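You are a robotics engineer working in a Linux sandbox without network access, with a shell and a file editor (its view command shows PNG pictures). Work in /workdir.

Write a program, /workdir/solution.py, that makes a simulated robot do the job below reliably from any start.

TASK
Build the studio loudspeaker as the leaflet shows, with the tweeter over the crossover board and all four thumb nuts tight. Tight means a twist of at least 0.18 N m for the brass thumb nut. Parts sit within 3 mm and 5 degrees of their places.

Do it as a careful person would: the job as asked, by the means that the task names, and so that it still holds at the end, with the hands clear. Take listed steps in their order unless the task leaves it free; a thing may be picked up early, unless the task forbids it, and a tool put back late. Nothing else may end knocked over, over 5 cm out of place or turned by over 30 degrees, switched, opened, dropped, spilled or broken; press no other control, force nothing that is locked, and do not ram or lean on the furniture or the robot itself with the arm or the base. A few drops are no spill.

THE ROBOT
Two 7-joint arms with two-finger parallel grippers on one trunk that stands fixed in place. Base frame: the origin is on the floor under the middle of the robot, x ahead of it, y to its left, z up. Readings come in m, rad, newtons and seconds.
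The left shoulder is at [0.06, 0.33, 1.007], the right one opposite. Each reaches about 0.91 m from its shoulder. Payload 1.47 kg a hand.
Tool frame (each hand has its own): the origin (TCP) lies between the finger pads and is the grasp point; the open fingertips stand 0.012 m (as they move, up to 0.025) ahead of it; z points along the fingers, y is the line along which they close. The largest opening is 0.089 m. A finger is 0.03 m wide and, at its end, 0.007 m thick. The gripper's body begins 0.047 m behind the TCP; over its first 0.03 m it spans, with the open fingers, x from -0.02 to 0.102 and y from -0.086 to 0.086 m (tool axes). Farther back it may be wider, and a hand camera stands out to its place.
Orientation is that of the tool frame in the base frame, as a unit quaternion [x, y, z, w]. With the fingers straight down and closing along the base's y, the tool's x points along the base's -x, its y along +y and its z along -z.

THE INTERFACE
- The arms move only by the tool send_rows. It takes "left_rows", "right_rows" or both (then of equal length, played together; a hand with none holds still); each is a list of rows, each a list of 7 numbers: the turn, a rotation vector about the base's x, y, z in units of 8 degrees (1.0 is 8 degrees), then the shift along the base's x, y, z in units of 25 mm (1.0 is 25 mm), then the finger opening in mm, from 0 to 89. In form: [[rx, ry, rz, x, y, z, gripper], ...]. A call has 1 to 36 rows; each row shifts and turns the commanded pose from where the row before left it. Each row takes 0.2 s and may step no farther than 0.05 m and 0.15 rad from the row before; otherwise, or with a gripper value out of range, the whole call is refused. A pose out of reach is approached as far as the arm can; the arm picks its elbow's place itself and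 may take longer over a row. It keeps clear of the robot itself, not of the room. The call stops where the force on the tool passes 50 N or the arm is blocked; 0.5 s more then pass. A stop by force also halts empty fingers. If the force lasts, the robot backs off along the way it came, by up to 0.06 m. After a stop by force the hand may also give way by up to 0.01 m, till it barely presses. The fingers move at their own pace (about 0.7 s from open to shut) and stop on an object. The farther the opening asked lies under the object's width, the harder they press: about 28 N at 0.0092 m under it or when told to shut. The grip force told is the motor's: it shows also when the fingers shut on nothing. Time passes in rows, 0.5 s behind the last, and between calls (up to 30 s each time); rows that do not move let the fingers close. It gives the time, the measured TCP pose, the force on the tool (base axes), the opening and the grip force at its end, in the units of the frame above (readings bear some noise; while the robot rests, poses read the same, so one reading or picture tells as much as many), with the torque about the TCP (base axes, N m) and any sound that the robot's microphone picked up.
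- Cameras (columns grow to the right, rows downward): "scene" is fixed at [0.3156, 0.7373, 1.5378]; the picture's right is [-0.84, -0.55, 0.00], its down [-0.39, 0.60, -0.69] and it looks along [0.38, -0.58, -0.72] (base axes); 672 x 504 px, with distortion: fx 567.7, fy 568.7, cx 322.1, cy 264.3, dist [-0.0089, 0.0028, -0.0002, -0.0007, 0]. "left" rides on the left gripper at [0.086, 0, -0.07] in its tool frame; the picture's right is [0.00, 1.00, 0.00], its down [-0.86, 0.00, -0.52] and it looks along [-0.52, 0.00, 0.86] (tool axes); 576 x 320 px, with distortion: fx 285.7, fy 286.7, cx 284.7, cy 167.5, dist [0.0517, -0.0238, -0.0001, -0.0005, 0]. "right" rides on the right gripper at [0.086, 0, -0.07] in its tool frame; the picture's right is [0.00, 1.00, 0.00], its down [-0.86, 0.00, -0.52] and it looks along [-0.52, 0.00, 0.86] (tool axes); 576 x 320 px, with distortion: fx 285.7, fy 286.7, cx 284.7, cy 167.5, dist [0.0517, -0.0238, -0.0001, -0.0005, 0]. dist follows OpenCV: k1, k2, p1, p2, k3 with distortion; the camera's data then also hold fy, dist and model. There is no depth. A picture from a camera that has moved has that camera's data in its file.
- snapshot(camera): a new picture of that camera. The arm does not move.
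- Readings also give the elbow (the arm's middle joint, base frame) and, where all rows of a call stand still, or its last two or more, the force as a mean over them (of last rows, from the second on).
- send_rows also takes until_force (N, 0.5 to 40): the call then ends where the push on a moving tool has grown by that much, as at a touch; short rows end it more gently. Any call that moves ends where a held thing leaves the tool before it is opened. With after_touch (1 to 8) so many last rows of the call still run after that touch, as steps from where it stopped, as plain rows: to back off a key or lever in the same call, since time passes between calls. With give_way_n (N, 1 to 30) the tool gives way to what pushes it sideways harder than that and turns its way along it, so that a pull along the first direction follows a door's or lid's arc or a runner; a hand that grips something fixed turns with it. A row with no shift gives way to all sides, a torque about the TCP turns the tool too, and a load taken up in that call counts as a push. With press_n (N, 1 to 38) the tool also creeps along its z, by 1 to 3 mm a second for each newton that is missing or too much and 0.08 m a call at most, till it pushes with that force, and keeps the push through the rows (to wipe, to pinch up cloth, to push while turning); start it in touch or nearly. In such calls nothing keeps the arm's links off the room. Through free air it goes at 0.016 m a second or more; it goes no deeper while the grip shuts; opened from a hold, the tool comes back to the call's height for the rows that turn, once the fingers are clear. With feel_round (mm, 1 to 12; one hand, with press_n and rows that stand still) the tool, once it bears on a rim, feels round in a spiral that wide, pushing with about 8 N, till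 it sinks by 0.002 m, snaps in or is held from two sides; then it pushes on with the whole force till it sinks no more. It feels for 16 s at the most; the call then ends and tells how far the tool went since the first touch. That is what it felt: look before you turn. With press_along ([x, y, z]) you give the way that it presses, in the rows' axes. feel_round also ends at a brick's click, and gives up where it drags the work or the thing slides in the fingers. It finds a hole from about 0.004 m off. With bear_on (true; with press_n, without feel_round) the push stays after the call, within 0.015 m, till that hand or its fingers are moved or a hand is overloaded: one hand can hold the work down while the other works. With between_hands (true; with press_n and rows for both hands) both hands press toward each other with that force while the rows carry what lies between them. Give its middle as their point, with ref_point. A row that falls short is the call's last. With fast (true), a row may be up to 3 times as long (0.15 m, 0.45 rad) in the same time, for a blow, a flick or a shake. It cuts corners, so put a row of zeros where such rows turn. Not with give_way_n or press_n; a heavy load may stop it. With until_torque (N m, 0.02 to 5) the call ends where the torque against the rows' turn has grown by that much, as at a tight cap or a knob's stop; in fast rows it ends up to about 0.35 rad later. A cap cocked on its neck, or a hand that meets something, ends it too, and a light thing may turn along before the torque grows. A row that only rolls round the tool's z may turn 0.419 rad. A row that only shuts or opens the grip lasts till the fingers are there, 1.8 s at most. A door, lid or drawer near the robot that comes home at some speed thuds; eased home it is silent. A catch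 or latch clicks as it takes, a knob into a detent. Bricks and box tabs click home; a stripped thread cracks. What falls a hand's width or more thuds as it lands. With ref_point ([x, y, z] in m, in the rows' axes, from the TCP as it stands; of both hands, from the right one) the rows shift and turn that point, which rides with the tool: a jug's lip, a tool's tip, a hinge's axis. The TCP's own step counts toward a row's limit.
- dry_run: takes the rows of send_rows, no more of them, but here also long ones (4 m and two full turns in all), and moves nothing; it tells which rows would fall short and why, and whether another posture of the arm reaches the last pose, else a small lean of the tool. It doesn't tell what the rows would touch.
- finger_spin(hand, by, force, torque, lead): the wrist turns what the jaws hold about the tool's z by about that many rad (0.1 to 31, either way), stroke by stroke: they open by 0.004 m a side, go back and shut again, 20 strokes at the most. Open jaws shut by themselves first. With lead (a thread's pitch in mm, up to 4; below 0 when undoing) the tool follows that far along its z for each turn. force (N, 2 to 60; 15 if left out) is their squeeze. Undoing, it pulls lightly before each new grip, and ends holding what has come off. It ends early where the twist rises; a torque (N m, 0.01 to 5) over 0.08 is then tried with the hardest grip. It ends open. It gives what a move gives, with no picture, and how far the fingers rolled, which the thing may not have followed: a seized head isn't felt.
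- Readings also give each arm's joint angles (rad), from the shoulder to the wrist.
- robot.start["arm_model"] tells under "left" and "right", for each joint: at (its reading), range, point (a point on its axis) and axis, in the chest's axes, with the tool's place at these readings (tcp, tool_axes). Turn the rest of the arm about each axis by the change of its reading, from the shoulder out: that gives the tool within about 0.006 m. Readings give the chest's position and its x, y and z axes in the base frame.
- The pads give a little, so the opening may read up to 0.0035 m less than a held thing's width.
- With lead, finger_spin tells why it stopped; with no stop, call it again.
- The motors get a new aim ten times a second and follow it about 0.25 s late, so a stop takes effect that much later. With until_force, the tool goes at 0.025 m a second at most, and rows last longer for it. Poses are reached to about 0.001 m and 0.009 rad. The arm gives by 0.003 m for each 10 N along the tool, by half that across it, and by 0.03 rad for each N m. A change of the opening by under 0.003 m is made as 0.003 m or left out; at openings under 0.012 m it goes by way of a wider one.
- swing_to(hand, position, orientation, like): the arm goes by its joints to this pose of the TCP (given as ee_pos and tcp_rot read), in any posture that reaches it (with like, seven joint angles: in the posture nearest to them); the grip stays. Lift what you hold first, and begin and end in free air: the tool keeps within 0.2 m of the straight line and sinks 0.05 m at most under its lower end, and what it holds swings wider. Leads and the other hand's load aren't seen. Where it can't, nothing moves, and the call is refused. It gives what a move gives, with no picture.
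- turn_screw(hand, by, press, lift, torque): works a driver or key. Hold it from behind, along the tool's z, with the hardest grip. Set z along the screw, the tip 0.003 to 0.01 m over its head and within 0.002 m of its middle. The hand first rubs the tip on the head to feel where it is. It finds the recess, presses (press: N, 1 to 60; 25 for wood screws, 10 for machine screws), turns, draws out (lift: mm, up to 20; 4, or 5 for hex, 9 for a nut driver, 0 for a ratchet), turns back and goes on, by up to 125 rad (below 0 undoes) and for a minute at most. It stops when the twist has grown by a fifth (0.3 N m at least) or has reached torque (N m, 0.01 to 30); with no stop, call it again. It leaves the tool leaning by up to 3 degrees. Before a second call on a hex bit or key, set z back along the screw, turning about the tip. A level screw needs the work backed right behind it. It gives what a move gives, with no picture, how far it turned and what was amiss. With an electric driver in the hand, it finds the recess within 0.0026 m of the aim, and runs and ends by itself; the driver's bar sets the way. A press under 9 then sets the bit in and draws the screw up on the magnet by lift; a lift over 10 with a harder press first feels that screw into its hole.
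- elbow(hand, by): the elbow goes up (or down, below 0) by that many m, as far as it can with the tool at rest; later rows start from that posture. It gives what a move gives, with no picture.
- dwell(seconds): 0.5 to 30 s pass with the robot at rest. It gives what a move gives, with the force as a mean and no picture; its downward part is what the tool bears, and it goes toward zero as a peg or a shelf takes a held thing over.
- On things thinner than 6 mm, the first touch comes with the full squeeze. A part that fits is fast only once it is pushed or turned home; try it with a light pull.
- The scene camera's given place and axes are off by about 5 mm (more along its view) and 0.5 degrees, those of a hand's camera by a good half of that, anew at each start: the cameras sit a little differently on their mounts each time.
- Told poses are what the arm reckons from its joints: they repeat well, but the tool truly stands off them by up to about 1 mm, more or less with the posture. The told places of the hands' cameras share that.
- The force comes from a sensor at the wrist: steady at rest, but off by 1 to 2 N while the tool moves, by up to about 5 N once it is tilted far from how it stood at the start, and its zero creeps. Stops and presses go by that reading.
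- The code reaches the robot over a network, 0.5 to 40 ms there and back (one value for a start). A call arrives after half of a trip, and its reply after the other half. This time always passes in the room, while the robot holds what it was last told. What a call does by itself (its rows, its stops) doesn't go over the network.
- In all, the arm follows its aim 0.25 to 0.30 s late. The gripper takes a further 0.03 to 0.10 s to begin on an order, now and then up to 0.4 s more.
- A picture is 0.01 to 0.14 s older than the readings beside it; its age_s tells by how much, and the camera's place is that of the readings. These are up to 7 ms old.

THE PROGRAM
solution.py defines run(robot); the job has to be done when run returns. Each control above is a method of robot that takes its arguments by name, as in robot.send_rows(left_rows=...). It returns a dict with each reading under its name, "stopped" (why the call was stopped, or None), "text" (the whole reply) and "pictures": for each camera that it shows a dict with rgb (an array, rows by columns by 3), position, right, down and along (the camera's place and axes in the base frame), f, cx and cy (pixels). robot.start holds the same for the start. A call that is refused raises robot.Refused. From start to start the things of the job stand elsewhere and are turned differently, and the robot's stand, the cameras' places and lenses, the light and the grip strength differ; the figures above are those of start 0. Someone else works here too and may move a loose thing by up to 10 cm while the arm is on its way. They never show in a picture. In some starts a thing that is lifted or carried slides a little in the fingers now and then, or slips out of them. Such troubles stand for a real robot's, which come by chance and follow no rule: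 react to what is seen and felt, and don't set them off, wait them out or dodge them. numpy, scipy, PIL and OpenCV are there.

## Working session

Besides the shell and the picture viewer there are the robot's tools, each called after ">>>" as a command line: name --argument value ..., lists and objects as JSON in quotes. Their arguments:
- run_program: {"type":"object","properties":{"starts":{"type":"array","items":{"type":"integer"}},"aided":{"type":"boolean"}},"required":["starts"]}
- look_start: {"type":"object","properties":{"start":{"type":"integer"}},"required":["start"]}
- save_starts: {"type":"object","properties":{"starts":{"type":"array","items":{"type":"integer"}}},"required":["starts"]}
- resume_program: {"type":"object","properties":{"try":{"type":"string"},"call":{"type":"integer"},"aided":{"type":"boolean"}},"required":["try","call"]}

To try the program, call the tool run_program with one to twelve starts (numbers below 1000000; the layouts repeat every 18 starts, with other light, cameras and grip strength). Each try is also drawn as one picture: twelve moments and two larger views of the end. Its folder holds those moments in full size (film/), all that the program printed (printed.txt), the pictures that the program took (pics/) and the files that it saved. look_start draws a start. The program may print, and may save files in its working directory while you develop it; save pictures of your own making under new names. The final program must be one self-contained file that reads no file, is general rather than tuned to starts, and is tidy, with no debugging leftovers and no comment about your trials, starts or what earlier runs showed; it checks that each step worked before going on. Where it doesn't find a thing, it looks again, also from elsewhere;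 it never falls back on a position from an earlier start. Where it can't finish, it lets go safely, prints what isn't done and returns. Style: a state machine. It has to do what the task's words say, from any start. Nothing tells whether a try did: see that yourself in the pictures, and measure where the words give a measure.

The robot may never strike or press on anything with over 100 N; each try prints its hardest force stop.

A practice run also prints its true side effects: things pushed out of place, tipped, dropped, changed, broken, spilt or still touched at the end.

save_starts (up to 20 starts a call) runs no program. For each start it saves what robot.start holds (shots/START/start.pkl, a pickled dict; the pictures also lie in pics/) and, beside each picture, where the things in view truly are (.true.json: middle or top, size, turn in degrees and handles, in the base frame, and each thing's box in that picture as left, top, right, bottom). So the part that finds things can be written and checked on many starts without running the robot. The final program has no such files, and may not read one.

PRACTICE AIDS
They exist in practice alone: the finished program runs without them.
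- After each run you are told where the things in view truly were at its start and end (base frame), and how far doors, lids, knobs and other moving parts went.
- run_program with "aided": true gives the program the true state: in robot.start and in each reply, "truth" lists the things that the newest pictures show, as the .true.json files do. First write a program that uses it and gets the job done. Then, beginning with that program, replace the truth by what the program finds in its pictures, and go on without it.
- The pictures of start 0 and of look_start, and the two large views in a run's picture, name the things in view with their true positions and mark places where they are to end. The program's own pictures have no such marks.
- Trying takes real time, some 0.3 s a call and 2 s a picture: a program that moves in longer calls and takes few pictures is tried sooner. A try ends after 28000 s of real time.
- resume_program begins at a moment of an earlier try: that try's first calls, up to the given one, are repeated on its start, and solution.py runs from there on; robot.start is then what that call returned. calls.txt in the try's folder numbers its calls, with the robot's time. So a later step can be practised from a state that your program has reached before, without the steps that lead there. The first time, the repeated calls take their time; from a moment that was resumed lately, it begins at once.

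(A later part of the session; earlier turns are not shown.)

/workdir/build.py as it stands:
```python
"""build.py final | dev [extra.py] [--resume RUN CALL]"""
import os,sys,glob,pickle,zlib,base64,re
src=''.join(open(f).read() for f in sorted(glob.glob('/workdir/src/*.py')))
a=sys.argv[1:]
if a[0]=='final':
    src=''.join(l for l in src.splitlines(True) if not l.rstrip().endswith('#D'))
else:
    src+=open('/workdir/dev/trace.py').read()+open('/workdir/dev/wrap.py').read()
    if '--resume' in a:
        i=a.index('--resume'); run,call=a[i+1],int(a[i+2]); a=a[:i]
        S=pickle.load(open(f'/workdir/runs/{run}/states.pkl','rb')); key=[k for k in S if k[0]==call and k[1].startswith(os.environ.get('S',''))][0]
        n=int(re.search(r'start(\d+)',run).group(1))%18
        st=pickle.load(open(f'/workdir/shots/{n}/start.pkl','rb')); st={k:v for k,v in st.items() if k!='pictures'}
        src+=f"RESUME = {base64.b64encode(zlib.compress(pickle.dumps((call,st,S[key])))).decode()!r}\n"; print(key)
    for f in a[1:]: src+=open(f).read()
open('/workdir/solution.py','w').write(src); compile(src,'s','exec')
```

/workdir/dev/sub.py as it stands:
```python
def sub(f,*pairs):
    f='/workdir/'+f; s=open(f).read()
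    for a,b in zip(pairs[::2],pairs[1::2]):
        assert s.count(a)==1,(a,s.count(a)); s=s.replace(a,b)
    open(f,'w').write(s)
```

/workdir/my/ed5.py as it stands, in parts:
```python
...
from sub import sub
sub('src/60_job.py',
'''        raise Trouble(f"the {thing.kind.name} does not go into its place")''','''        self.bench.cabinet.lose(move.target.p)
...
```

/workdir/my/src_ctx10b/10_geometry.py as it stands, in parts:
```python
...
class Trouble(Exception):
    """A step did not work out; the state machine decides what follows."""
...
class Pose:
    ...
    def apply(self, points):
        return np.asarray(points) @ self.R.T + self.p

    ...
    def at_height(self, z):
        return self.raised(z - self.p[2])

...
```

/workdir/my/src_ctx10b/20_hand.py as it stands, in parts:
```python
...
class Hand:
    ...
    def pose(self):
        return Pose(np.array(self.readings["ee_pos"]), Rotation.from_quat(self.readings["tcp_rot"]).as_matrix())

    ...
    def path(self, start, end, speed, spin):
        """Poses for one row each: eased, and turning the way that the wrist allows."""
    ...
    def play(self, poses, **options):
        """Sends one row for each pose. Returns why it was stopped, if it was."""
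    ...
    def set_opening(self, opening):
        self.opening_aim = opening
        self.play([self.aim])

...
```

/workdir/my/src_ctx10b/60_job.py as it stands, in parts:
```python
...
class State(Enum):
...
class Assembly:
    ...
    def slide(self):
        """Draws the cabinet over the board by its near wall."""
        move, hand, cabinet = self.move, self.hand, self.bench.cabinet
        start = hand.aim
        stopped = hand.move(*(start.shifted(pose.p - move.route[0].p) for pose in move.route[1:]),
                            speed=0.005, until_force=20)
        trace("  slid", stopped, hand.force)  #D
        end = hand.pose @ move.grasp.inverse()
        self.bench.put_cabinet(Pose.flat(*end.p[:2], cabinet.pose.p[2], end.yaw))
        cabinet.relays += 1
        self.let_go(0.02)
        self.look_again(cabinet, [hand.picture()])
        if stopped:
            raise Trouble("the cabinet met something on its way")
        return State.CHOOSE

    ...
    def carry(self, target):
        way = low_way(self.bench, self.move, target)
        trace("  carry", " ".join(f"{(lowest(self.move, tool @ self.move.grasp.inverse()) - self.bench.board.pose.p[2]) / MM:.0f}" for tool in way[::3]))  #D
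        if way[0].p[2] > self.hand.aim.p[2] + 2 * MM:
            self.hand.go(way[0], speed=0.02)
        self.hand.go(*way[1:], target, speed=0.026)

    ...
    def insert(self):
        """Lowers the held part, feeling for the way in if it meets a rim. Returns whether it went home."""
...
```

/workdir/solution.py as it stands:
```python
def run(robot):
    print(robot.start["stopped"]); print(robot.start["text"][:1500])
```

```bash
cd /workdir && python3 - <<'E'
import sys; sys.path.insert(0,'dev')
from sub import sub
sub('src/60_job.py','''raise Trouble("the cabinet met something on its way")''','''raise Trouble(f"the cabinet did not slide all the way ({stopped})")''')
E
python3 build.py final; cat dev/wrap.py; cat dev/x_drop.py; sed -n 1,44p dev/trace.py; sed -n 60,120p dev/trace.py
```

```text
_picture = Hand.picture; _truth = []
def _logged(self):
    p = _picture(self)
    p.entry = dict(data=p.data, side=self.side, p=p.tool.p, R=p.tool.R, opening=self.opening, tag=_calls[0], mount=self.mount_error.copy(), dots=[], fits=[], board_z=None)
    p.entry['truth'] = _truth[0] if _truth else None
    _pics.append(p.entry)
    return p
Hand.picture = _logged
def print(*a):
    trace('!!', *a)
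    key = str(a[0])[:110 if 'not done' not in a[0] else 8]; _said[key] = _said.get(key, 0) + 1
    if ('slipped out' not in key or not DROP_RATE) and _said[key] < (2 if key == 'not done' else 4): __builtins_print(f'[{_calls[0]}]', str(a[0])[:110])
    if _said[key] > 3 and 'slipped out' not in key and key != 'not done': raise StopIteration
_said = {}
DROP_EARLY = False; DROP_RATE = 0.0; DROP_SEED = 0; DROP_KINDS = None
class Counting:
    def __init__(s, robot, start=None):
        s.r = robot; s.start = start or robot.start; s.Refused = robot.Refused; s.job = None; s.move = None; s.left = None
        s.rng = np.random.default_rng([DROP_SEED, int(1e4 * abs(s.start['left_ee_pos'][0])), int(1e4 * abs(s.start['right_ee_pos'][1]))])
    def test_drop(s, kw):
        """practice only: lets go in mid-carry so that the recovery can be tested"""
        m = s.job.move
        if not (DROP_RATE and m and m.held and s.job.state in (State.TAKE, State.FIT, State.SET_DOWN)): return None
        if m is not s.move:
            s.move = m; way = norm(m.target.p - m.thing.pose.p) + (.16 if m.seat else .03)
            s.left = s.rng.uniform(0, way) * (s.rng.random() if DROP_EARLY else 1) if s.rng.random() < DROP_RATE and (not DROP_KINDS or m.thing.kind.name in DROP_KINDS) else np.inf
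        key = m.hand.side + '_rows'; rows = kw.get(key)
        if not rows or len(kw) > 1: return None
        for i, row in enumerate(rows):
            s.left -= norm(np.array(row[3:6])) * ROW_SHIFT
            if s.left < 0:
                s.left = np.inf; wide = min(m.hand.opening / MM + 7, 89)
                reply = dict(s.r.send_rows(**{key: [*rows[:i], [*row[:6], wide], [0] * 6 + [wide], [0] * 6 + [wide], [0] * 6 + [max(row[6], 12.5) if row[6] > 12 else row[6]]]}))
                reply['stopped'] = 'TEST: the held thing left the tool'
                return reply
    def __getattr__(s, name):
        def call(**kw):
            _calls[0] += 1
            reply = name == 'send_rows' and s.test_drop(kw) or getattr(s.r, name)(**kw)
            if reply.get('stopped') and 'as much as was asked' not in reply['stopped'] or name == 'finger_spin' or 'feel_round' in kw: trace('    ~', name, reply.get('stopped'), '|', reply['text'].split(']]')[-1].split('truth')[0][:TEXT].replace('\n', ' ; ') if not reply.get('stopped') else '')
            if reply.get('truth') is not None: _truth[:] = [reply['truth']]
            return reply
        return call
TEXT = 600
RESUME = None
def EXPERIMENT(job): job.run()
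def run(robot):
    import traceback
    t0 = time.process_time()
    try:
        if RESUME:
            call, start, state = pickle.loads(zlib.decompress(base64.b64decode(RESUME)))
            _calls[0] = call
            job = Assembly(Counting(robot, {**start, **robot.start})); restore(job, state)
        else:
            job = Assembly(Counting(robot))
        job.robot.job = job
        EXPERIMENT(job)
    except StopIteration: pass
    except Exception: __builtins_print(traceback.format_exc()[-1500:])
    __builtins_print('calls', _calls[0], 'pics', len(_pics), 'cpu', round(time.process_time() - t0))
    open('trace.txt', 'w').write('\n'.join(_lines) + '\n')
    pickle.dump(_pics, open('log.pkl', 'wb')); pickle.dump(_states, open('states.pkl', 'wb'))
DROP_RATE = 0.6; MOST_TROUBLES = 50; MOST_STEPS = 600
def STOP(job): return job.state in (State.TIGHTEN,)
Assembly.run_down = lambda self: ([setattr(p, 'gap', 0.0) for p in self.bench.parts], State.CHOOSE)[1]


import pickle, base64, zlib, os, time
np.set_printoptions(precision=4, suppress=True, linewidth=170)
_lines = []; _pics = []; _states = {}; _calls = [0]; _shown = []
QUIET = True
def trace(*a):
    _lines.append(f'[{_calls[0]}] ' + ' '.join(np.array2string(x, precision=4 if np.abs(x).max() < 1.1 and x.size and abs(x.flat[0]) > .3 else 2) if isinstance(x, np.ndarray) else f'{x:.4g}' if isinstance(x, float) else str(x) for x in a))
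    if not QUIET: __builtins_print(_lines[-1])
__builtins_print = say = print
def describe(m):
    a = split_attitude((m.thing.pose @ m.grasp).R); c = split_attitude((m.target @ m.grasp).R)
    return (f'{"FIT" if m.seat else "SLIDE" if m.route else "RELAY"} {m.thing.kind.name} ({m.thing.pose.p[0]:.3f},{m.thing.pose.p[1]:.3f},t{m.thing.pose.tilt/DEG:.0f}) {m.hand.side} '
            f'g{m.thing.kind.grips.index(m.grip) if m.grip in m.thing.kind.grips else f"P{m.grip.width/MM:.0f}"} h{a[0]/DEG:.0f}/{norm(a[1])/DEG:.0f}>h{c[0]/DEG:.0f}/{norm(c[1])/DEG:.0f} ease {m.ease*1e3:.1f} to ({m.target.p[0]:.3f},{m.target.p[1]:.3f},t{m.target.tilt/DEG:.0f})')
def shown(picture, kind, pose, screens=()):
    s = picture.edges(kind, pose, screens)
    for t in sorted(getattr(picture, 'entry', {}).get('truth') or [], key=lambda t: norm(t['centre'] - pose.p)):
        if kind.name in t['name']:
            _lines[-1] += f"   ERR {np.round((pose.apply(UP * (.124 if kind is CABINET else kind.height) / 2) - t['centre']) / MM, 1)} t{t['tilt']}"; break
    if hasattr(picture, 'entry'): picture.entry['dots'].append(picture.project(pose.apply(s[:, :3]))); picture.entry['fits'].append((kind.name, pose.p, pose.R))
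KINDS = {k.name: k for k in (KIT_BOARD, CABINET, *LEAFLET_ORDER)}
def _enc(x):
    if isinstance(x, Pose): return ('P', x.p, x.R, next((i for i, s in enumerate(NUT_SEATS) if s is x), None))
    if isinstance(x, Grip) and not any(x in k.grips for k in KINDS.values()): return ('M', {k: _enc(v) for k, v in vars(x).items()})
    if isinstance(x, Grip): return ('G', *[(k.name, k.grips.index(x)) for k in KINDS.values() if x in k.grips][0])
    if isinstance(x, (list, tuple)): return ('L', [_enc(v) for v in x])
    return ('V', x)
def _dec(x):
    if x[0] == 'P': return NUT_SEATS[x[3]] if x[3] is not None else Pose(x[1], x[2])
    if x[0] == 'M': return Grip(**{k: _dec(v) for k, v in x[1].items()})
    if x[0] == 'G': return KINDS[x[1]].grips[x[2]]
    if x[0] == 'L': return tuple(_dec(v) for v in x[1])
    return x[1]
def checkpoint(job):
    b = job.bench; things = [b.board, b.cabinet, *b.parts]; m = job.move
    _states[_calls[0], job.state.name] = dict(
        things=[{k: _enc(v) for k, v in vars(t).items() if k != 'kind'} for t in things],
        hands=[{k: _enc(v) for k, v in vars(h).items() if k not in ('robot',)} for h in pickle_hands(job)],
        move=m and dict({k: _enc(v) for k, v in vars(m).items() if k not in ('hand', 'thing')}, hand=job.hands.index(m.hand), thing=things.index(m.thing)),
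        job={k: v for k, v in vars(job).items() if isinstance(v, (int, float))}, state=job.state.name, hand=job.hands.index(job.hand))
    _states[_calls[0], job.state.name] = pickle.loads(pickle.dumps(_states[_calls[0], job.state.name]))
    trace('==', job.state.name)
    if STOP(job): job.state = State.DONE; raise StopIteration
def pickle_hands(job): return job.hands
def note_drop(thing, point, pictures):
    if not pictures or not hasattr(pictures[-1], 'entry'): return
    pictures[-1].entry['drop'] = (thing.kind.name, point, [p.entry['tag'] for p in pictures])
    seen = {(t['name'], tuple(t['centre'])): t for p in pictures for t in p.entry['truth'] or [] if thing.kind.name in t['name']}
    trace('  drop', thing.kind.name, point, [p.entry['tag'] for p in pictures], [(t['centre'], t['tilt']) for t in sorted(seen.values(), key=lambda t: norm((t['centre'] - point)[:2]))][:1])
```

```bash
cd /workdir && grep -n "FIT thumb nut" -A8 runs/042_start98/trace.txt | grep "FIT" | cut -c1-160; cat > dev/x_nutdrop.py <<'E'
SPOT = (22, 50); HIGH = 0.006
def STOP(job): return job.state in (State.RUN_DOWN, State.FINISH)
def EXPERIMENT(job):
    m, h = job.move, job.hand
    over = Pose(job.bench.cabinet.pose.apply(np.r_[SPOT, 0] * MM), m.target.R).at_height(job.bench.safe_height + HIGH)
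    job.carry(over @ m.grasp)
    h.set_opening(0.035); h.play([h.aim] * 3); h.set_opening(0.013)
    job.state = State.RECOVER
    job.run()
E
```

```text
235:[367] FIT thumb nut (0.615,-0.196,t0) right g0 h15/0>h45/0 ease 12.8 to (0.674,-0.047,t0)
240-[376] == FIT
269:[407] FIT thumb nut (0.591,-0.349,t0) right g0 h0/0>h45/0 ease 12.1 to (0.563,0.145,t0)
274-[416] == FIT
317:[481] FIT thumb nut (0.519,0.265,t0) left g0 h-15/0>h-15/0 ease 12.9 to (0.673,0.144,t0)
322-[490] == FIT
362:[544] FIT thumb nut (0.593,-0.240,t47) left g0 h-68/48>h-24/1 ease 6.0 to (0.561,-0.048,t0)
367-[554] == FIT
```

```bash
cd /workdir && S=FIT python3 build.py dev dev/x_nutdrop.py --resume 042_start98 376
```

```text
(376, 'FIT')
```

>>> resume_program --try "042_start98" --call 376

```text
start 98: the program ran to its end; ended at 743 s after 1 calls; force stops 0; side effects: spk nut1 is still touched; picture: runs/046_start98/film.png
truly, at the start (base frame, m): crossover board middle [0.509, 0.29, 0.769], turned 169.0 degrees; damping block middle [0.53, -0.246, 0.767], turned 157.0 degrees; baffle board middle [0.735, 0.345, 0.774], turned -90.0 degrees; woofer middle [0.565, 0.41, 0.784], turned -90.0 degrees; tweeter middle [0.522, -0.051, 0.769], turned 77.0 degrees; bass port tube middle [0.59, 0.043, 0.78], turned 78.0 degrees; loudspeaker face plate middle [0.735, -0.205, 0.772], turned -90.0 degrees; brass thumb nut middle [0.502, 0.143, 0.761], turned -25.0 degrees; brass thumb nut middle [0.615, -0.196, 0.761], turned 64.0 degrees; brass thumb nut middle [0.844, 0.045, 0.752], turned 86.0 degrees; brass thumb nut middle [0.526, 0.015, 0.761], turned 162.0 degrees; loudspeaker kit board middle [0.655, 0.07, 0.754], turned -90.0 degrees; loudspeaker cabinet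 middle [0.717, 0.07, 0.814], turned -90.0 degrees
truly, at the end (base frame, m): crossover board middle [0.618, -0.004, 0.781], turned 90.0 degrees; damping block middle [0.618, 0.093, 0.779], turned 90.0 degrees; baffle board middle [0.618, 0.049, 0.844], turned -90.0 degrees; woofer middle [0.619, 0.087, 0.842], turned -132.0 degrees; tweeter middle [0.641, -0.007, 0.847], turned 92.0 degrees; bass port tube middle [0.586, -0.007, 0.836], turned 124.0 degrees; loudspeaker face plate middle [0.618, 0.049, 0.857], turned -90.0 degrees; brass thumb nut middle [0.502, 0.143, 0.761], turned -25.0 degrees; brass thumb nut middle [0.637, 0.075, 0.895], turned 91.0 degrees; brass thumb nut middle [0.607, -0.275, 0.764], turned 45.0 degrees; brass thumb nut middle [0.591, -0.349, 0.761], turned 132.0 degrees; loudspeaker cabinet middle [0.618, 0.048, 0.814], turned -90.0 degrees; loudspeaker kit board middle [0.655, 0.07, 0.754], turned -90.0 degrees; loudspeaker leaflet middle [1.01, -0.014, 0.873], turned -76.0 degrees; blue patch lead middle [0.805, 0.689, 0.743]
Traceback (most recent call last):
  File "solution.py", line 2425, in run
    EXPERIMENT(job)
    ~~~~~~~~~~^^^^^
  File "solution.py", line 2437, in EXPERIMENT
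    job.carry(over @ m.grasp)
    ~~~~~~~~~^^^^^^^^^^^^^^^^
  File "solution.py", line 2086, in carry
    self.hand.go(*way[1:], target, speed=0.026)
    ~~~~~~~~~~~~^^^^^^^^^^^^^^^^^^^^^^^^^^^^^^^
  File "solution.py", line 606, in go
    raise Trouble(f"the {self.side} arm did not get where it was sent ({stopped or 'it fell short'})")
<run_path>.Trouble: the right arm did not get where it was sent (it fell short)

calls 377 pics 0 cpu 0
```

```bash
cd /workdir && sed -i 's/SPOT = (22, 50)/SPOT = (-18, 22)/' dev/x_nutdrop.py && S=FIT python3 build.py dev dev/x_nutdrop.py --resume 042_start98 376
```

```text
(376, 'FIT')
```

>>> resume_program --try "042_start98" --call 376

```text
start 98: the program ran to its end; ended at 875 s after 62 calls; force stops 0; side effects: none; picture: runs/047_start98/film.png
truly, at the start (base frame, m): crossover board middle [0.509, 0.29, 0.769], turned 169.0 degrees; damping block middle [0.53, -0.246, 0.767], turned 157.0 degrees; baffle board middle [0.735, 0.345, 0.774], turned -90.0 degrees; woofer middle [0.565, 0.41, 0.784], turned -90.0 degrees; tweeter middle [0.522, -0.051, 0.769], turned 77.0 degrees; bass port tube middle [0.59, 0.043, 0.78], turned 78.0 degrees; loudspeaker face plate middle [0.735, -0.205, 0.772], turned -90.0 degrees; brass thumb nut middle [0.502, 0.143, 0.761], turned -25.0 degrees; brass thumb nut middle [0.615, -0.196, 0.761], turned 64.0 degrees; brass thumb nut middle [0.844, 0.045, 0.752], turned 86.0 degrees; brass thumb nut middle [0.526, 0.015, 0.761], turned 162.0 degrees; loudspeaker kit board middle [0.655, 0.07, 0.754], turned -90.0 degrees; loudspeaker cabinet middle [0.717, 0.07, 0.814], turned -90.0 degrees
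truly, at the end (base frame, m): baffle board middle [0.618, 0.049, 0.844], turned -90.0 degrees; woofer middle [0.619, 0.087, 0.842], turned -132.0 degrees; tweeter middle [0.641, -0.007, 0.847], turned 92.0 degrees; bass port tube middle [0.586, -0.007, 0.836], turned 124.0 degrees; loudspeaker face plate middle [0.618, 0.049, 0.857], turned -90.0 degrees; brass thumb nut middle [0.502, 0.143, 0.761], turned -25.0 degrees; brass thumb nut middle [0.599, 0.071, 0.854], turned 87.0 degrees; brass thumb nut middle [0.607, -0.275, 0.764], turned 45.0 degrees; brass thumb nut middle [0.591, -0.349, 0.761], turned 132.0 degrees; loudspeaker leaflet middle [1.01, -0.014, 0.873], turned -76.0 degrees; blue patch lead middle [0.805, 0.689, 0.743]; loudspeaker cabinet middle [0.618, 0.048, 0.814], turned -90.0 degrees; loudspeaker kit board middle [0.655, 0.07, 0.754], turned -90.0 degrees
calls 438 pics 20 cpu 18
```

```bash
cd /workdir && cut -c1-200 runs/047_start98/trace.txt | head -60; cat dev/show.py
```

```text
[376]   carry 13 43 97 122 122 126 126 148
[380] == RECOVER
[382] == CHOOSE
[382] == SEARCH
[391]   drop thumb nut [0.6001 0.0703 0.8773] [385, 387, 389, 391] []
[391] == SEARCH
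[396]   sighting thumb nut None
[396] == SEARCH
[402]   sighting thumb nut None
[402] == SEARCH
[408]   sighting thumb nut None
[408] == SEARCH
[414]   sighting thumb nut None
[414] == SEARCH
[420]   sighting thumb nut None
[420] == SEARCH
[426]   sighting thumb nut None
[426] == SEARCH
[432]   sighting thumb nut None
[432] == SEARCH
[438]   sighting thumb nut None
[438] == SEARCH
[438] == FINISH
"""show.py RUN cols scale tag... : pictures with fitted dots (tag may be a-b)"""
import sys,pickle,cv2,numpy as np
sys.path.insert(0,'/workdir/dev'); from mont import mont
L=pickle.load(open(f'/workdir/runs/{sys.argv[1]}/log.pkl','rb')); sc=float(sys.argv[3]); ims=[]
want=lambda t: any(int(x.split('-')[0])<=t<=int(x.split('-')[-1]) for x in sys.argv[4:])
for e in L:
    if not want(e['tag']): continue
    im=(255*(np.asarray(e['data']['rgb'])[:,:,::-1]/255)**0.75).astype(np.uint8); im=cv2.resize(im,None,fx=sc,fy=sc,interpolation=cv2.INTER_CUBIC)
    for d,c in zip(e['dots'],[(0,0,255),(0,255,255),(255,0,255),(255,255,0)]*3):
        for uv in d: cv2.circle(im,tuple(np.round(((uv+.5)*sc-.5)*16).astype(int)),10,c,-1,cv2.LINE_AA,4)
    cv2.putText(im,f"{e['tag']}{e['side'][0]}",(4,16),0,.55,(255,255,255),2); ims.append(im)
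cv2.imwrite('/workdir/my/a.png',mont(ims,int(sys.argv[2]))); print(len(ims))
```

```bash
cd /workdir && python3 dev/show.py 047_start98 2 1.2 385-391
```

```text
4
```

View /workdir/my/a.png

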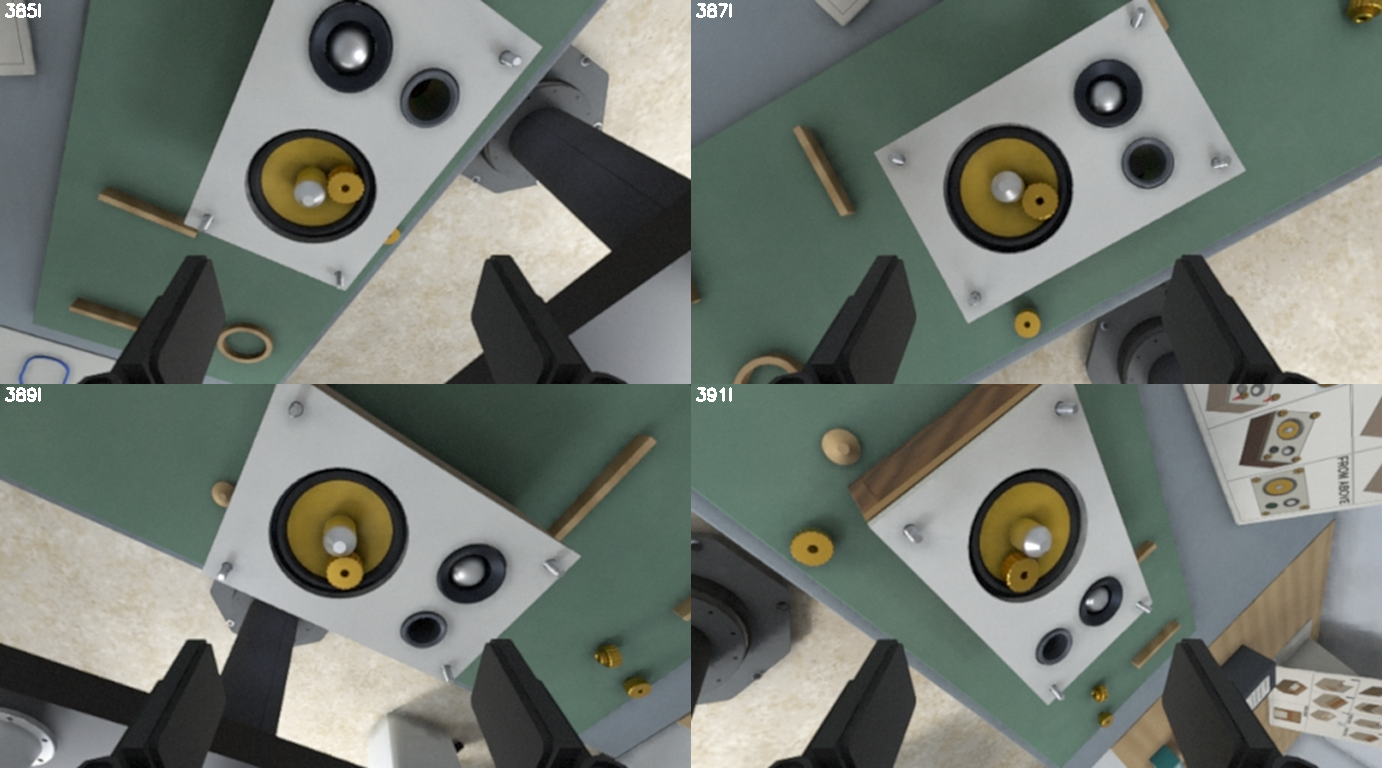

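```bash
cd /workdir && grep -n "while self.state" -A18 src/60_job.py; sed -i 's/SPOT = (-18, 22)/SPOT = (48, -88)/' dev/x_nutdrop.py && S=FIT python3 build.py dev dev/x_nutdrop.py --resume 042_start98 376
```

```text
61:        while self.state is not State.DONE:
62-            checkpoint(self)  #D
63-            self.steps += 1
64-            try:
65-                self.state = steps[self.state]()
66-            except (Trouble, self.robot.Refused, ValueError) as trouble:
67-                if isinstance(trouble, ValueError): say(__import__("traceback").format_exc()[-900:])  #D
68-                print(f"{self.state.name.lower()}: {trouble}")
69-                self.troubles += 1
70-                if self.state is State.FINISH:
71-                    self.state = State.DONE
72-                else:
73-                    self.state = State.RECOVER if self.troubles < MOST_TROUBLES + 4 else State.FINISH
74-
75-    # -- states
76-
77-    def survey(self):
78-        """Finds the kit, and learns from the two plates how each camera sits on its hand."""
79-        bench, pictures, self.overviews = self.bench, [], []
(376, 'FIT')
```

>>> resume_program --try "042_start98" --call 376

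```text
start 98: the program ran to its end; ended at 853 s after 59 calls; force stops 0; side effects: none; picture: runs/048_start98/film.png
truly, at the start (base frame, m): crossover board middle [0.509, 0.29, 0.769], turned 169.0 degrees; damping block middle [0.53, -0.246, 0.767], turned 157.0 degrees; baffle board middle [0.735, 0.345, 0.774], turned -90.0 degrees; woofer middle [0.565, 0.41, 0.784], turned -90.0 degrees; tweeter middle [0.522, -0.051, 0.769], turned 77.0 degrees; bass port tube middle [0.59, 0.043, 0.78], turned 78.0 degrees; loudspeaker face plate middle [0.735, -0.205, 0.772], turned -90.0 degrees; brass thumb nut middle [0.502, 0.143, 0.761], turned -25.0 degrees; brass thumb nut middle [0.615, -0.196, 0.761], turned 64.0 degrees; brass thumb nut middle [0.844, 0.045, 0.752], turned 86.0 degrees; brass thumb nut middle [0.526, 0.015, 0.761], turned 162.0 degrees; loudspeaker kit board middle [0.655, 0.07, 0.754], turned -90.0 degrees; loudspeaker cabinet middle [0.717, 0.07, 0.814], turned -90.0 degrees
truly, at the end (base frame, m): baffle board middle [0.618, 0.049, 0.844], turned -90.0 degrees; woofer middle [0.619, 0.087, 0.842], turned -132.0 degrees; tweeter middle [0.641, -0.007, 0.847], turned 92.0 degrees; bass port tube middle [0.586, -0.007, 0.836], turned 124.0 degrees; loudspeaker face plate middle [0.618, 0.049, 0.857], turned -90.0 degrees; brass thumb nut middle [0.605, -0.154, 0.761], turned -141.0 degrees; brass thumb nut middle [0.607, -0.275, 0.764], turned 45.0 degrees; brass thumb nut middle [0.674, -0.048, 0.876], turned 178.0 degrees; loudspeaker cabinet middle [0.618, 0.048, 0.814], turned -90.0 degrees; loudspeaker kit board middle [0.655, 0.07, 0.754], turned -90.0 degrees; loudspeaker leaflet middle [1.01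, -0.014, 0.873], turned -76.0 degrees; blue patch lead middle [0.805, 0.689, 0.743]
calls 435 pics 12 cpu 12
```

```bash
cd /workdir && python3 - <<'E'
import sys; sys.path.insert(0,'dev')
from sub import sub
sub('src/60_job.py','''            except (Trouble, self.robot.Refused, ValueError) as trouble:
                if isinstance(trouble, ValueError): say(__import__("traceback").format_exc()[-900:])  #D
''','''            except Exception as trouble:     # whatever went wrong, the hand is freed and the bench looked at again
                if not isinstance(trouble, (Trouble, self.robot.Refused)): say(__import__("traceback").format_exc()[-900:])  #D
''')
E
sed -i 's/StopIteration/Halt/g' dev/wrap.py dev/trace.py dev/x_*.py; sed -i 's/^QUIET = True/QUIET = True\nclass Halt(BaseException): pass/' dev/trace.py; grep -n "Halt" dev/*.py | cut -c1-120; python3 build.py dev
```

```text
dev/trace.py:7:class Halt(BaseException): pass
dev/trace.py:44:    if STOP(job): job.state = State.DONE; raise Halt
dev/wrap.py:13:    if _said[key] > 3 and 'slipped out' not in key and key != 'not done': raise Halt
dev/wrap.py:59:    except Halt: pass
```

>>> run_program --starts '[111,112,113,114,115,116,117,118,119,120,121,122]'

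```text
start 111: the program ran to its end; ended at 1969 s after 704 calls; force stops 0; side effects: none; picture: runs/049_start111/film.png
truly, at the start (base frame, m): crossover board middle [0.504, 0.233, 0.769], turned 174.0 degrees; damping block middle [0.535, -0.027, 0.767], turned 79.0 degrees; baffle board middle [0.735, 0.295, 0.774], turned -90.0 degrees; woofer middle [0.564, 0.439, 0.784], turned 75.0 degrees; tweeter middle [0.578, -0.363, 0.769], turned 87.0 degrees; bass port tube middle [0.521, 0.142, 0.78], turned -154.0 degrees; loudspeaker face plate middle [0.735, -0.255, 0.772], turned -90.0 degrees; brass thumb nut middle [0.604, 0.261, 0.761], turned 152.0 degrees; brass thumb nut middle [0.564, 0.047, 0.761], turned 37.0 degrees; brass thumb nut middle [0.618, -0.11, 0.761], turned 3.0 degrees; brass thumb nut middle [0.589, 0.155, 0.761], turned -115.0 degrees; loudspeaker kit board middle [0.655, 0.02, 0.754], turned -90.0 degrees; loudspeaker cabinet middle [0.717, 0.02, 0.814], turned -90.0 degrees
truly, at the end (base frame, m): baffle board middle [0.637, -0.001, 0.844], turned -90.0 degrees; woofer middle [0.637, 0.037, 0.842], turned 30.0 degrees; tweeter middle [0.661, -0.057, 0.847], turned 117.0 degrees; bass port tube middle [0.604, -0.057, 0.836], turned 176.0 degrees; loudspeaker face plate middle [0.636, -0.002, 0.857], turned -90.0 degrees; brass thumb nut middle [0.692, 0.095, 0.87], turned 37.0 degrees; brass thumb nut middle [0.693, -0.097, 0.87], turned -66.0 degrees; brass thumb nut middle [0.58, 0.094, 0.87], turned 12.0 degrees; brass thumb nut middle [0.581, -0.098, 0.87], turned -138.0 degrees
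[398] fit: the held thing has slipped out
[458] fit: the held thing has slipped out
calls 704 pics 153 cpu 155

start 112: the program ran to its end; ended at 1942 s after 674 calls; force stops 0; side effects: none; picture: runs/049_start112/film.png
truly, at the start (base frame, m): crossover board middle [0.563, 0.22, 0.769], turned -90.0 degrees; damping block middle [0.547, -0.141, 0.767], turned 9.0 degrees; baffle board middle [0.735, 0.295, 0.774], turned -90.0 degrees; woofer middle [0.516, 0.428, 0.784], turned 126.0 degrees; tweeter middle [0.619, -0.349, 0.769], turned -3.0 degrees; bass port tube middle [0.57, 0.054, 0.78], turned 23.0 degrees; loudspeaker face plate middle [0.735, -0.255, 0.772], turned -90.0 degrees; brass thumb nut middle [0.622, -0.145, 0.761], turned 142.0 degrees; brass thumb nut middle [0.512, -0.265, 0.761], turned -118.0 degrees; brass thumb nut middle [0.487, 0.073, 0.761], turned 65.0 degrees; brass thumb nut middle [0.487, 0.172, 0.761], turned 132.0 degrees; loudspeaker kit board middle [0.655, 0.02, 0.754], turned -90.0 degrees
truly, at the end (base frame, m): baffle board middle [0.636, -0.002, 0.844], turned -90.0 degrees; woofer middle [0.636, 0.036, 0.842], turned 80.0 degrees; tweeter middle [0.66, -0.058, 0.847], turned 28.0 degrees; bass port tube middle [0.603, -0.057, 0.836], turned 45.0 degrees; loudspeaker face plate middle [0.636, -0.002, 0.857], turned -90.0 degrees; brass thumb nut middle [0.693, -0.098, 0.87], turned 92.0 degrees; brass thumb nut middle [0.581, 0.095, 0.87], turned -130.0 degrees; brass thumb nut middle [0.581, -0.097, 0.87], turned -163.0 degrees; brass thumb nut middle [0.693, 0.094, 0.87], turned 22.0 degrees
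calls 674 pics 151 cpu 136

start 113: the program ran to its end; ended at 1930 s after 659 calls; force stops 0; side effects: none; picture: runs/049_start113/film.png
truly, at the start (base frame, m): crossover board middle [0.534, 0.278, 0.769], turned -180.0 degrees; damping block middle [0.533, -0.393, 0.767], turned 45.0 degrees; baffle board middle [0.735, 0.295, 0.774], turned -90.0 degrees; woofer middle [0.523, 0.434, 0.784], turned -134.0 degrees; tweeter middle [0.612, -0.285, 0.769], turned -95.0 degrees; bass port tube middle [0.486, -0.029, 0.78], turned 21.0 degrees; loudspeaker face plate middle [0.735, -0.255, 0.772], turned -90.0 degrees; brass thumb nut middle [0.546, 0.078, 0.761], turned -123.0 degrees; brass thumb nut middle [0.617, -0.084, 0.761], turned 25.0 degrees; brass thumb nut middle [0.563, -0.064, 0.761], turned 83.0 degrees; brass thumb nut middle [0.488, -0.099, 0.761], turned -50.0 degrees; loudspeaker kit board middle [0.655, 0.02, 0.754], turned -90.0 degrees; loudspeaker cabinet middle [0.717, 0.02, 0.814], turned -90.0 degrees
truly, at the end (base frame, m): baffle board middle [0.635, -0.002, 0.844], turned -90.0 degrees; woofer middle [0.635, 0.036, 0.842], turned -179.0 degrees; tweeter middle [0.658, -0.058, 0.847], turned -65.0 degrees; bass port tube middle [0.602, -0.058, 0.836], turned 21.0 degrees; loudspeaker face plate middle [0.635, -0.002, 0.857], turned -90.0 degrees; brass thumb nut middle [0.58, -0.099, 0.87], turned 100.0 degrees; brass thumb nut middle [0.692, -0.099, 0.87], turned 2.0 degrees; brass thumb nut middle [0.691, 0.093, 0.87], turned 16.0 degrees; brass thumb nut middle [0.579, 0.093, 0.87], turned -63.0 degrees
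calls 659 pics 151 cpu 161

start 114: the program ran to its end; ended at 2243 s after 772 calls; force stops 0; side effects: none; picture: runs/049_start114/film.png
truly, at the start (base frame, m): crossover board middle [0.572, 0.241, 0.769], turned -40.0 degrees; damping block middle [0.603, -0.339, 0.767], turned -23.0 degrees; baffle board middle [0.735, 0.295, 0.774], turned -90.0 degrees; woofer middle [0.544, 0.448, 0.784], turned 119.0 degrees; tweeter middle [0.498, -0.348, 0.769], turned 123.0 degrees; bass port tube middle [0.52, 0.135, 0.78], turned -10.0 degrees; loudspeaker face plate middle [0.735, -0.255, 0.772], turned -90.0 degrees; brass thumb nut middle [0.867, 0.048, 0.749], turned -158.0 degrees; brass thumb nut middle [0.523, -0.125, 0.761], turned -99.0 degrees; brass thumb nut middle [0.489, -0.036, 0.761], turned -159.0 degrees; brass thumb nut middle [0.483, -0.249, 0.761], turned 132.0 degrees; loudspeaker kit board middle [0.655, 0.02, 0.754], turned -90.0 degrees; loudspeaker cabinet middle [0.717, 0.02, 0.814], turned -90.0 degrees
truly, at the end (base frame, m): baffle board middle [0.645, -0.018, 0.844], turned -90.0 degrees; woofer middle [0.645, 0.02, 0.842], turned 70.0 degrees; tweeter middle [0.667, -0.073, 0.847], turned 161.0 degrees; bass port tube middle [0.612, -0.074, 0.836], turned -15.0 degrees; loudspeaker face plate middle [0.644, -0.018, 0.857], turned -90.0 degrees; brass thumb nut middle [0.589, -0.114, 0.87], turned -151.0 degrees; brass thumb nut middle [0.588, 0.078, 0.87], turned -81.0 degrees; brass thumb nut middle [0.7, 0.078, 0.87], turned 121.0 degrees; brass thumb nut middle [0.701, -0.114, 0.87], turned 100.0 degrees; loudspeaker cabinet middle [0.645, -0.018, 0.814], turned -90.0 degrees
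[91] fit: the held thing has slipped out
[246] fit: the held thing has slipped out
[435] fit: the held thing has slipped out
[548] take: the fingers met something on their way to the thumb nut
calls 772 pics 180 cpu 188

start 115: the program ran to its end; ended at 2310 s after 813 calls; force stops 0; side effects: none; picture: runs/049_start115/film.png
truly, at the start (base frame, m): crossover board middle [0.563, 0.27, 0.769], turned -90.0 degrees; damping block middle [0.527, -0.097, 0.767], turned -116.0 degrees; baffle board middle [0.735, 0.345, 0.774], turned -90.0 degrees; woofer middle [0.565, 0.41, 0.784], turned -90.0 degrees; tweeter middle [0.612, -0.201, 0.769], turned 146.0 degrees; bass port tube middle [0.828, 0.185, 0.78], turned -175.0 degrees; loudspeaker face plate middle [0.735, -0.205, 0.772], turned -90.0 degrees; brass thumb nut middle [0.58, 0.033, 0.761], turned -46.0 degrees; brass thumb nut middle [0.482, -0.237, 0.761], turned -70.0 degrees; brass thumb nut middle [0.485, -0.188, 0.761], turned 123.0 degrees; brass thumb nut middle [0.508, 0.039, 0.761], turned 94.0 degrees; loudspeaker kit board middle [0.655, 0.07, 0.754], turned -90.0 degrees
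truly, at the end (base frame, m): baffle board middle [0.624, 0.032, 0.844], turned -89.0 degrees; woofer middle [0.624, 0.07, 0.842], turned -134.0 degrees; tweeter middle [0.648, -0.024, 0.847], turned 162.0 degrees; bass port tube middle [0.593, -0.025, 0.836], turned 44.0 degrees; loudspeaker face plate middle [0.625, 0.032, 0.857], turned -90.0 degrees; brass thumb nut middle [0.568, 0.128, 0.87], turned -176.0 degrees; brass thumb nut middle [0.682, -0.063, 0.87], turned -88.0 degrees; brass thumb nut middle [0.68, 0.129, 0.87], turned 53.0 degrees; brass thumb nut middle [0.57, -0.064, 0.87], turned -98.0 degrees; loudspeaker cabinet middle [0.625, 0.033, 0.814], turned -89.0 degrees; loudspeaker kit board middle [0.655, 0.07, 0.754], turned -90.0 degrees
[243] fit: the held thing has slipped out
[312] fit: the held thing has slipped out
[532] fit: the held thing has slipped out
calls 813 pics 183 cpu 207

start 116: the program ran to its end; ended at 2076 s after 705 calls; force stops 0; side effects: none; picture: runs/049_start116/film.png
truly, at the start (base frame, m): crossover board middle [0.509, 0.29, 0.769], turned 169.0 degrees; damping block middle [0.53, -0.246, 0.767], turned 157.0 degrees; baffle board middle [0.735, 0.345, 0.774], turned -90.0 degrees; woofer middle [0.565, 0.41, 0.784], turned -90.0 degrees; tweeter middle [0.522, -0.051, 0.769], turned 77.0 degrees; bass port tube middle [0.59, 0.043, 0.78], turned 78.0 degrees; loudspeaker face plate middle [0.735, -0.205, 0.772], turned -90.0 degrees; brass thumb nut middle [0.502, 0.143, 0.761], turned -25.0 degrees; brass thumb nut middle [0.615, -0.196, 0.761], turned 64.0 degrees; brass thumb nut middle [0.844, 0.045, 0.752], turned 86.0 degrees; brass thumb nut middle [0.526, 0.015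, 0.761], turned 162.0 degrees
truly, at the end (base frame, m): baffle board middle [0.62, 0.047, 0.844], turned -90.0 degrees; woofer middle [0.621, 0.085, 0.842], turned -135.0 degrees; tweeter middle [0.644, -0.009, 0.847], turned 125.0 degrees; bass port tube middle [0.587, -0.009, 0.836], turned 124.0 degrees; loudspeaker face plate middle [0.62, 0.047, 0.857], turned -90.0 degrees; brass thumb nut middle [0.676, 0.143, 0.87], turned -4.0 degrees; brass thumb nut middle [0.676, -0.049, 0.87], turned 62.0 degrees; brass thumb nut middle [0.564, -0.048, 0.87], turned 30.0 degrees; brass thumb nut middle [0.564, 0.144, 0.87], turned 143.0 degrees; loudspeaker cabinet middle [0.62, 0.047, 0.814], turned -90.0 degrees; loudspeaker kit board middle [0.655, 0.07, 0.754], turned -90.0 degrees
[50] set_down: the held thing has slipped out
calls 705 pics 160 cpu 173

start 117: the program ran to its end; ended at 1794 s after 598 calls; force stops 0; side effects: none; picture: runs/049_start117/film.png
truly, at the start (base frame, m): crossover board middle [0.55, 0.186, 0.769], turned 57.0 degrees; damping block middle [0.536, -0.21, 0.767], turned -149.0 degrees; baffle board middle [0.735, 0.245, 0.774], turned -90.0 degrees; woofer middle [0.571, 0.4, 0.784], turned 121.0 degrees; tweeter middle [0.52, -0.368, 0.769], turned 81.0 degrees; bass port tube middle [0.509, -0.048, 0.78], turned 145.0 degrees; loudspeaker face plate middle [0.735, -0.305, 0.772], turned -90.0 degrees; brass thumb nut middle [0.506, 0.012, 0.761], turned -139.0 degrees; brass thumb nut middle [0.592, -0.301, 0.761], turned -39.0 degrees; brass thumb nut middle [0.516, 0.282, 0.761], turned -111.0 degrees; brass thumb nut middle [0.6, 0.01, 0.761], turned 33.0 degrees
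truly, at the end (base frame, m): baffle board middle [0.637, -0.047, 0.844], turned -90.0 degrees; woofer middle [0.638, -0.009, 0.842], turned 76.0 degrees; tweeter middle [0.661, -0.103, 0.847], turned 95.0 degrees; bass port tube middle [0.604, -0.103, 0.836], turned 130.0 degrees; loudspeaker face plate middle [0.638, -0.047, 0.857], turned -91.0 degrees; brass thumb nut middle [0.581, -0.143, 0.87], turned 71.0 degrees; brass thumb nut middle [0.693, -0.143, 0.87], turned -71.0 degrees; brass thumb nut middle [0.582, 0.049, 0.87], turned 146.0 degrees; brass thumb nut middle [0.694, 0.049, 0.87], turned 147.0 degrees; loudspeaker cabinet middle [0.637, -0.047, 0.814], turned -90.0 degrees; blue patch lead middle [0.805, 0.589, 0.743]
calls 598 pics 130 cpu 117

start 118: the program ran to its end; ended at 2049 s after 753 calls; force stops 0; side effects: none; picture: runs/049_start118/film.png
truly, at the start (base frame, m): crossover board middle [0.546, 0.111, 0.769], turned 76.0 degrees; damping block middle [0.614, -0.362, 0.767], turned -176.0 degrees; baffle board middle [0.735, 0.195, 0.774], turned -90.0 degrees; woofer middle [0.589, 0.333, 0.784], turned 83.0 degrees; tweeter middle [0.522, -0.354, 0.769], turned -6.0 degrees; bass port tube middle [0.488, 0.3, 0.78], turned 61.0 degrees; loudspeaker face plate middle [0.735, -0.355, 0.772], turned -90.0 degrees; brass thumb nut middle [0.56, -0.217, 0.761], turned -163.0 degrees; brass thumb nut middle [0.527, -0.085, 0.761], turned -62.0 degrees; brass thumb nut middle [0.549, -0.136, 0.761], turned 165.0 degrees; brass thumb nut middle [0.826, -0.102, 0.761], turned -108.0 degrees; loudspeaker kit board middle [0.655, -0.08, 0.754], turned -90.0 degrees; loudspeaker cabinet middle [0.717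, -0.08, 0.814], turned -90.0 degrees
truly, at the end (base frame, m): baffle board middle [0.597, -0.102, 0.844], turned -90.0 degrees; woofer middle [0.597, -0.064, 0.842], turned 53.0 degrees; tweeter middle [0.62, -0.159, 0.847], turned 13.0 degrees; bass port tube middle [0.565, -0.159, 0.836], turned 32.0 degrees; loudspeaker face plate middle [0.597, -0.103, 0.857], turned -90.0 degrees; brass thumb nut middle [0.541, -0.199, 0.87], turned -56.0 degrees; brass thumb nut middle [0.653, -0.007, 0.87], turned -33.0 degrees; brass thumb nut middle [0.653, -0.199, 0.87], turned 71.0 degrees; brass thumb nut middle [0.541, -0.007, 0.87], turned 131.0 degrees; loudspeaker cabinet middle [0.597, -0.103, 0.814], turned -90.0 degrees; blue patch lead middle [0.805, 0.539, 0.743]; loudspeaker kit board middle [0.655, -0.08, 0.754], turned -90.0 degrees
[126] set_down: the held thing has slipped out
calls 753 pics 172 cpu 177

start 119: the program ran to its end; ended at 1888 s after 648 calls; force stops 0; side effects: none; picture: runs/049_start119/film.png
truly, at the start (base frame, m): crossover board middle [0.578, 0.242, 0.769], turned 60.0 degrees; damping block middle [0.525, -0.198, 0.767], turned -136.0 degrees; baffle board middle [0.735, 0.295, 0.774], turned -90.0 degrees; woofer middle [0.57, 0.429, 0.784], turned -124.0 degrees; tweeter middle [0.609, -0.348, 0.769], turned -90.0 degrees; bass port tube middle [0.599, 0.107, 0.78], turned -105.0 degrees; loudspeaker face plate middle [0.735, -0.255, 0.772], turned -90.0 degrees; brass thumb nut middle [0.509, 0.154, 0.761], turned 64.0 degrees; brass thumb nut middle [0.509, 0.09, 0.761], turned -53.0 degrees; brass thumb nut middle [0.595, -0.113, 0.761], turned -84.0 degrees; brass thumb nut middle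 [0.559, -0.009, 0.761], turned 85.0 degrees; loudspeaker kit board middle [0.655, 0.02, 0.754], turned -90.0 degrees; loudspeaker cabinet middle [0.717, 0.02, 0.814], turned -90.0 degrees
truly, at the end (base frame, m): baffle board middle [0.637, -0.001, 0.844], turned -89.0 degrees; woofer middle [0.637, 0.038, 0.842], turned -168.0 degrees; tweeter middle [0.662, -0.056, 0.847], turned -59.0 degrees; bass port tube middle [0.605, -0.056, 0.836], turned -119.0 degrees; loudspeaker face plate middle [0.637, 0.0, 0.857], turned -90.0 degrees; brass thumb nut middle [0.693, 0.096, 0.87], turned -54.0 degrees; brass thumb nut middle [0.582, -0.097, 0.87], turned -172.0 degrees; brass thumb nut middle [0.694, -0.096, 0.87], turned -121.0 degrees; brass thumb nut middle [0.581, 0.095, 0.87], turned -167.0 degrees
calls 648 pics 139 cpu 128

start 120: the program ran to its end; ended at 2080 s after 665 calls; force stops 0; side effects: none; picture: runs/049_start120/film.png
truly, at the start (base frame, m): crossover board middle [0.537, 0.238, 0.769], turned 92.0 degrees; damping block middle [0.531, -0.197, 0.767], turned -58.0 degrees; baffle board middle [0.735, 0.295, 0.774], turned -90.0 degrees; woofer middle [0.578, 0.459, 0.784], turned 86.0 degrees; tweeter middle [0.583, -0.331, 0.769], turned 57.0 degrees; bass port tube middle [0.606, 0.033, 0.78], turned -10.0 degrees; loudspeaker face plate middle [0.735, -0.255, 0.772], turned -90.0 degrees; brass thumb nut middle [0.493, 0.07, 0.761], turned -17.0 degrees; brass thumb nut middle [0.487, -0.093, 0.761], turned -6.0 degrees; brass thumb nut middle [0.598, -0.047, 0.761], turned -148.0 degrees; brass thumb nut middle [0.564, -0.108, 0.761], turned 159.0 degrees; loudspeaker kit board middle [0.655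, 0.02, 0.754], turned -90.0 degrees; loudspeaker cabinet middle [0.717, 0.02, 0.814], turned -90.0 degrees
truly, at the end (base frame, m): baffle board middle [0.635, -0.003, 0.844], turned -90.0 degrees; woofer middle [0.635, 0.035, 0.842], turned 41.0 degrees; tweeter middle [0.658, -0.059, 0.847], turned 87.0 degrees; bass port tube middle [0.603, -0.059, 0.836], turned -25.0 degrees; loudspeaker face plate middle [0.635, -0.003, 0.857], turned -90.0 degrees; brass thumb nut middle [0.579, 0.093, 0.87], turned -67.0 degrees; brass thumb nut middle [0.691, 0.093, 0.87], turned -89.0 degrees; brass thumb nut middle [0.58, -0.099, 0.87], turned 111.0 degrees; brass thumb nut middle [0.692, -0.099, 0.87], turned 69.0 degrees
calls 665 pics 149 cpu 158

start 121: the program ran to its end; ended at 2087 s after 704 calls; force stops 0; side effects: none; picture: runs/049_start121/film.png
truly, at the start (base frame, m): crossover board middle [0.593, 0.307, 0.769], turned 79.0 degrees; damping block middle [0.535, -0.133, 0.767], turned 45.0 degrees; baffle board middle [0.735, 0.395, 0.774], turned -90.0 degrees; woofer middle [0.565, 0.46, 0.784], turned -90.0 degrees; tweeter middle [0.605, -0.29, 0.769], turned -160.0 degrees; bass port tube middle [0.542, 0.058, 0.78], turned -118.0 degrees; loudspeaker face plate middle [0.735, -0.155, 0.772], turned -90.0 degrees; brass thumb nut middle [0.592, 0.126, 0.761], turned -106.0 degrees; brass thumb nut middle [0.481, 0.26, 0.761], turned -156.0 degrees; brass thumb nut middle [0.626, -0.14, 0.761], turned 53.0 degrees; brass thumb nut middle [0.516, 0.204, 0.761], turned -38.0 degrees; loudspeaker kit board middle [0.655, 0.12, 0.754], turned -90.0 degrees; loudspeaker cabinet middle [0.717, 0.12, 0.814], turned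 -90.0 degrees
truly, at the end (base frame, m): baffle board middle [0.602, 0.072, 0.844], turned -90.0 degrees; woofer middle [0.601, 0.11, 0.842], turned 156.0 degrees; tweeter middle [0.626, 0.017, 0.847], turned -127.0 degrees; bass port tube middle [0.57, 0.016, 0.836], turned -116.0 degrees; loudspeaker face plate middle [0.602, 0.073, 0.857], turned -90.0 degrees; brass thumb nut middle [0.659, -0.023, 0.87], turned -137.0 degrees; brass thumb nut middle [0.547, 0.169, 0.87], turned 170.0 degrees; brass thumb nut middle [0.547, -0.023, 0.87], turned 68.0 degrees; brass thumb nut middle [0.659, 0.169, 0.87], turned -146.0 degrees; loudspeaker cabinet middle [0.603, 0.073, 0.814], turned -90.0 degrees; loudspeaker kit board middle [0.655, 0.12, 0.754], turned -90.0 degrees
[226] fit: the held thing has slipped out
calls 704 pics 164 cpu 211

start 122: the program ran to its end; ended at 1905 s after 657 calls; force stops 0; side effects: none; picture: runs/049_start122/film.png
truly, at the start (base frame, m): crossover board middle [0.563, 0.17, 0.769], turned -90.0 degrees; damping block middle [0.581, -0.254, 0.767], turned 58.0 degrees; baffle board middle [0.735, 0.245, 0.774], turned -90.0 degrees; woofer middle [0.565, 0.31, 0.784], turned -90.0 degrees; tweeter middle [0.6, -0.402, 0.769], turned 19.0 degrees; bass port tube middle [0.517, 0.103, 0.78], turned 93.0 degrees; loudspeaker face plate middle [0.735, -0.305, 0.772], turned -90.0 degrees; brass thumb nut middle [0.636, 0.171, 0.761], turned 87.0 degrees; brass thumb nut middle [0.515, -0.079, 0.761], turned -22.0 degrees; brass thumb nut middle [0.531, -0.139, 0.761], turned 125.0 degrees; brass thumb nut middle [0.61, 0.09, 0.761], turned 69.0 degrees; loudspeaker kit board middle [0.655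, -0.03, 0.754], turned -90.0 degrees
truly, at the end (base frame, m): baffle board middle [0.612, -0.055, 0.844], turned -90.0 degrees; woofer middle [0.612, -0.018, 0.842], turned -121.0 degrees; tweeter middle [0.635, -0.111, 0.847], turned 28.0 degrees; bass port tube middle [0.579, -0.11, 0.836], turned 48.0 degrees; loudspeaker face plate middle [0.611, -0.055, 0.857], turned -91.0 degrees; brass thumb nut middle [0.669, 0.04, 0.87], turned -36.0 degrees; brass thumb nut middle [0.555, -0.151, 0.87], turned -128.0 degrees; brass thumb nut middle [0.557, 0.041, 0.87], turned 100.0 degrees; brass thumb nut middle [0.667, -0.152, 0.87], turned -83.0 degrees; loudspeaker cabinet middle [0.612, -0.056, 0.814], turned -90.0 degrees; blue patch lead middle [0.805, 0.589, 0.743]
calls 657 pics 146 cpu 145
```

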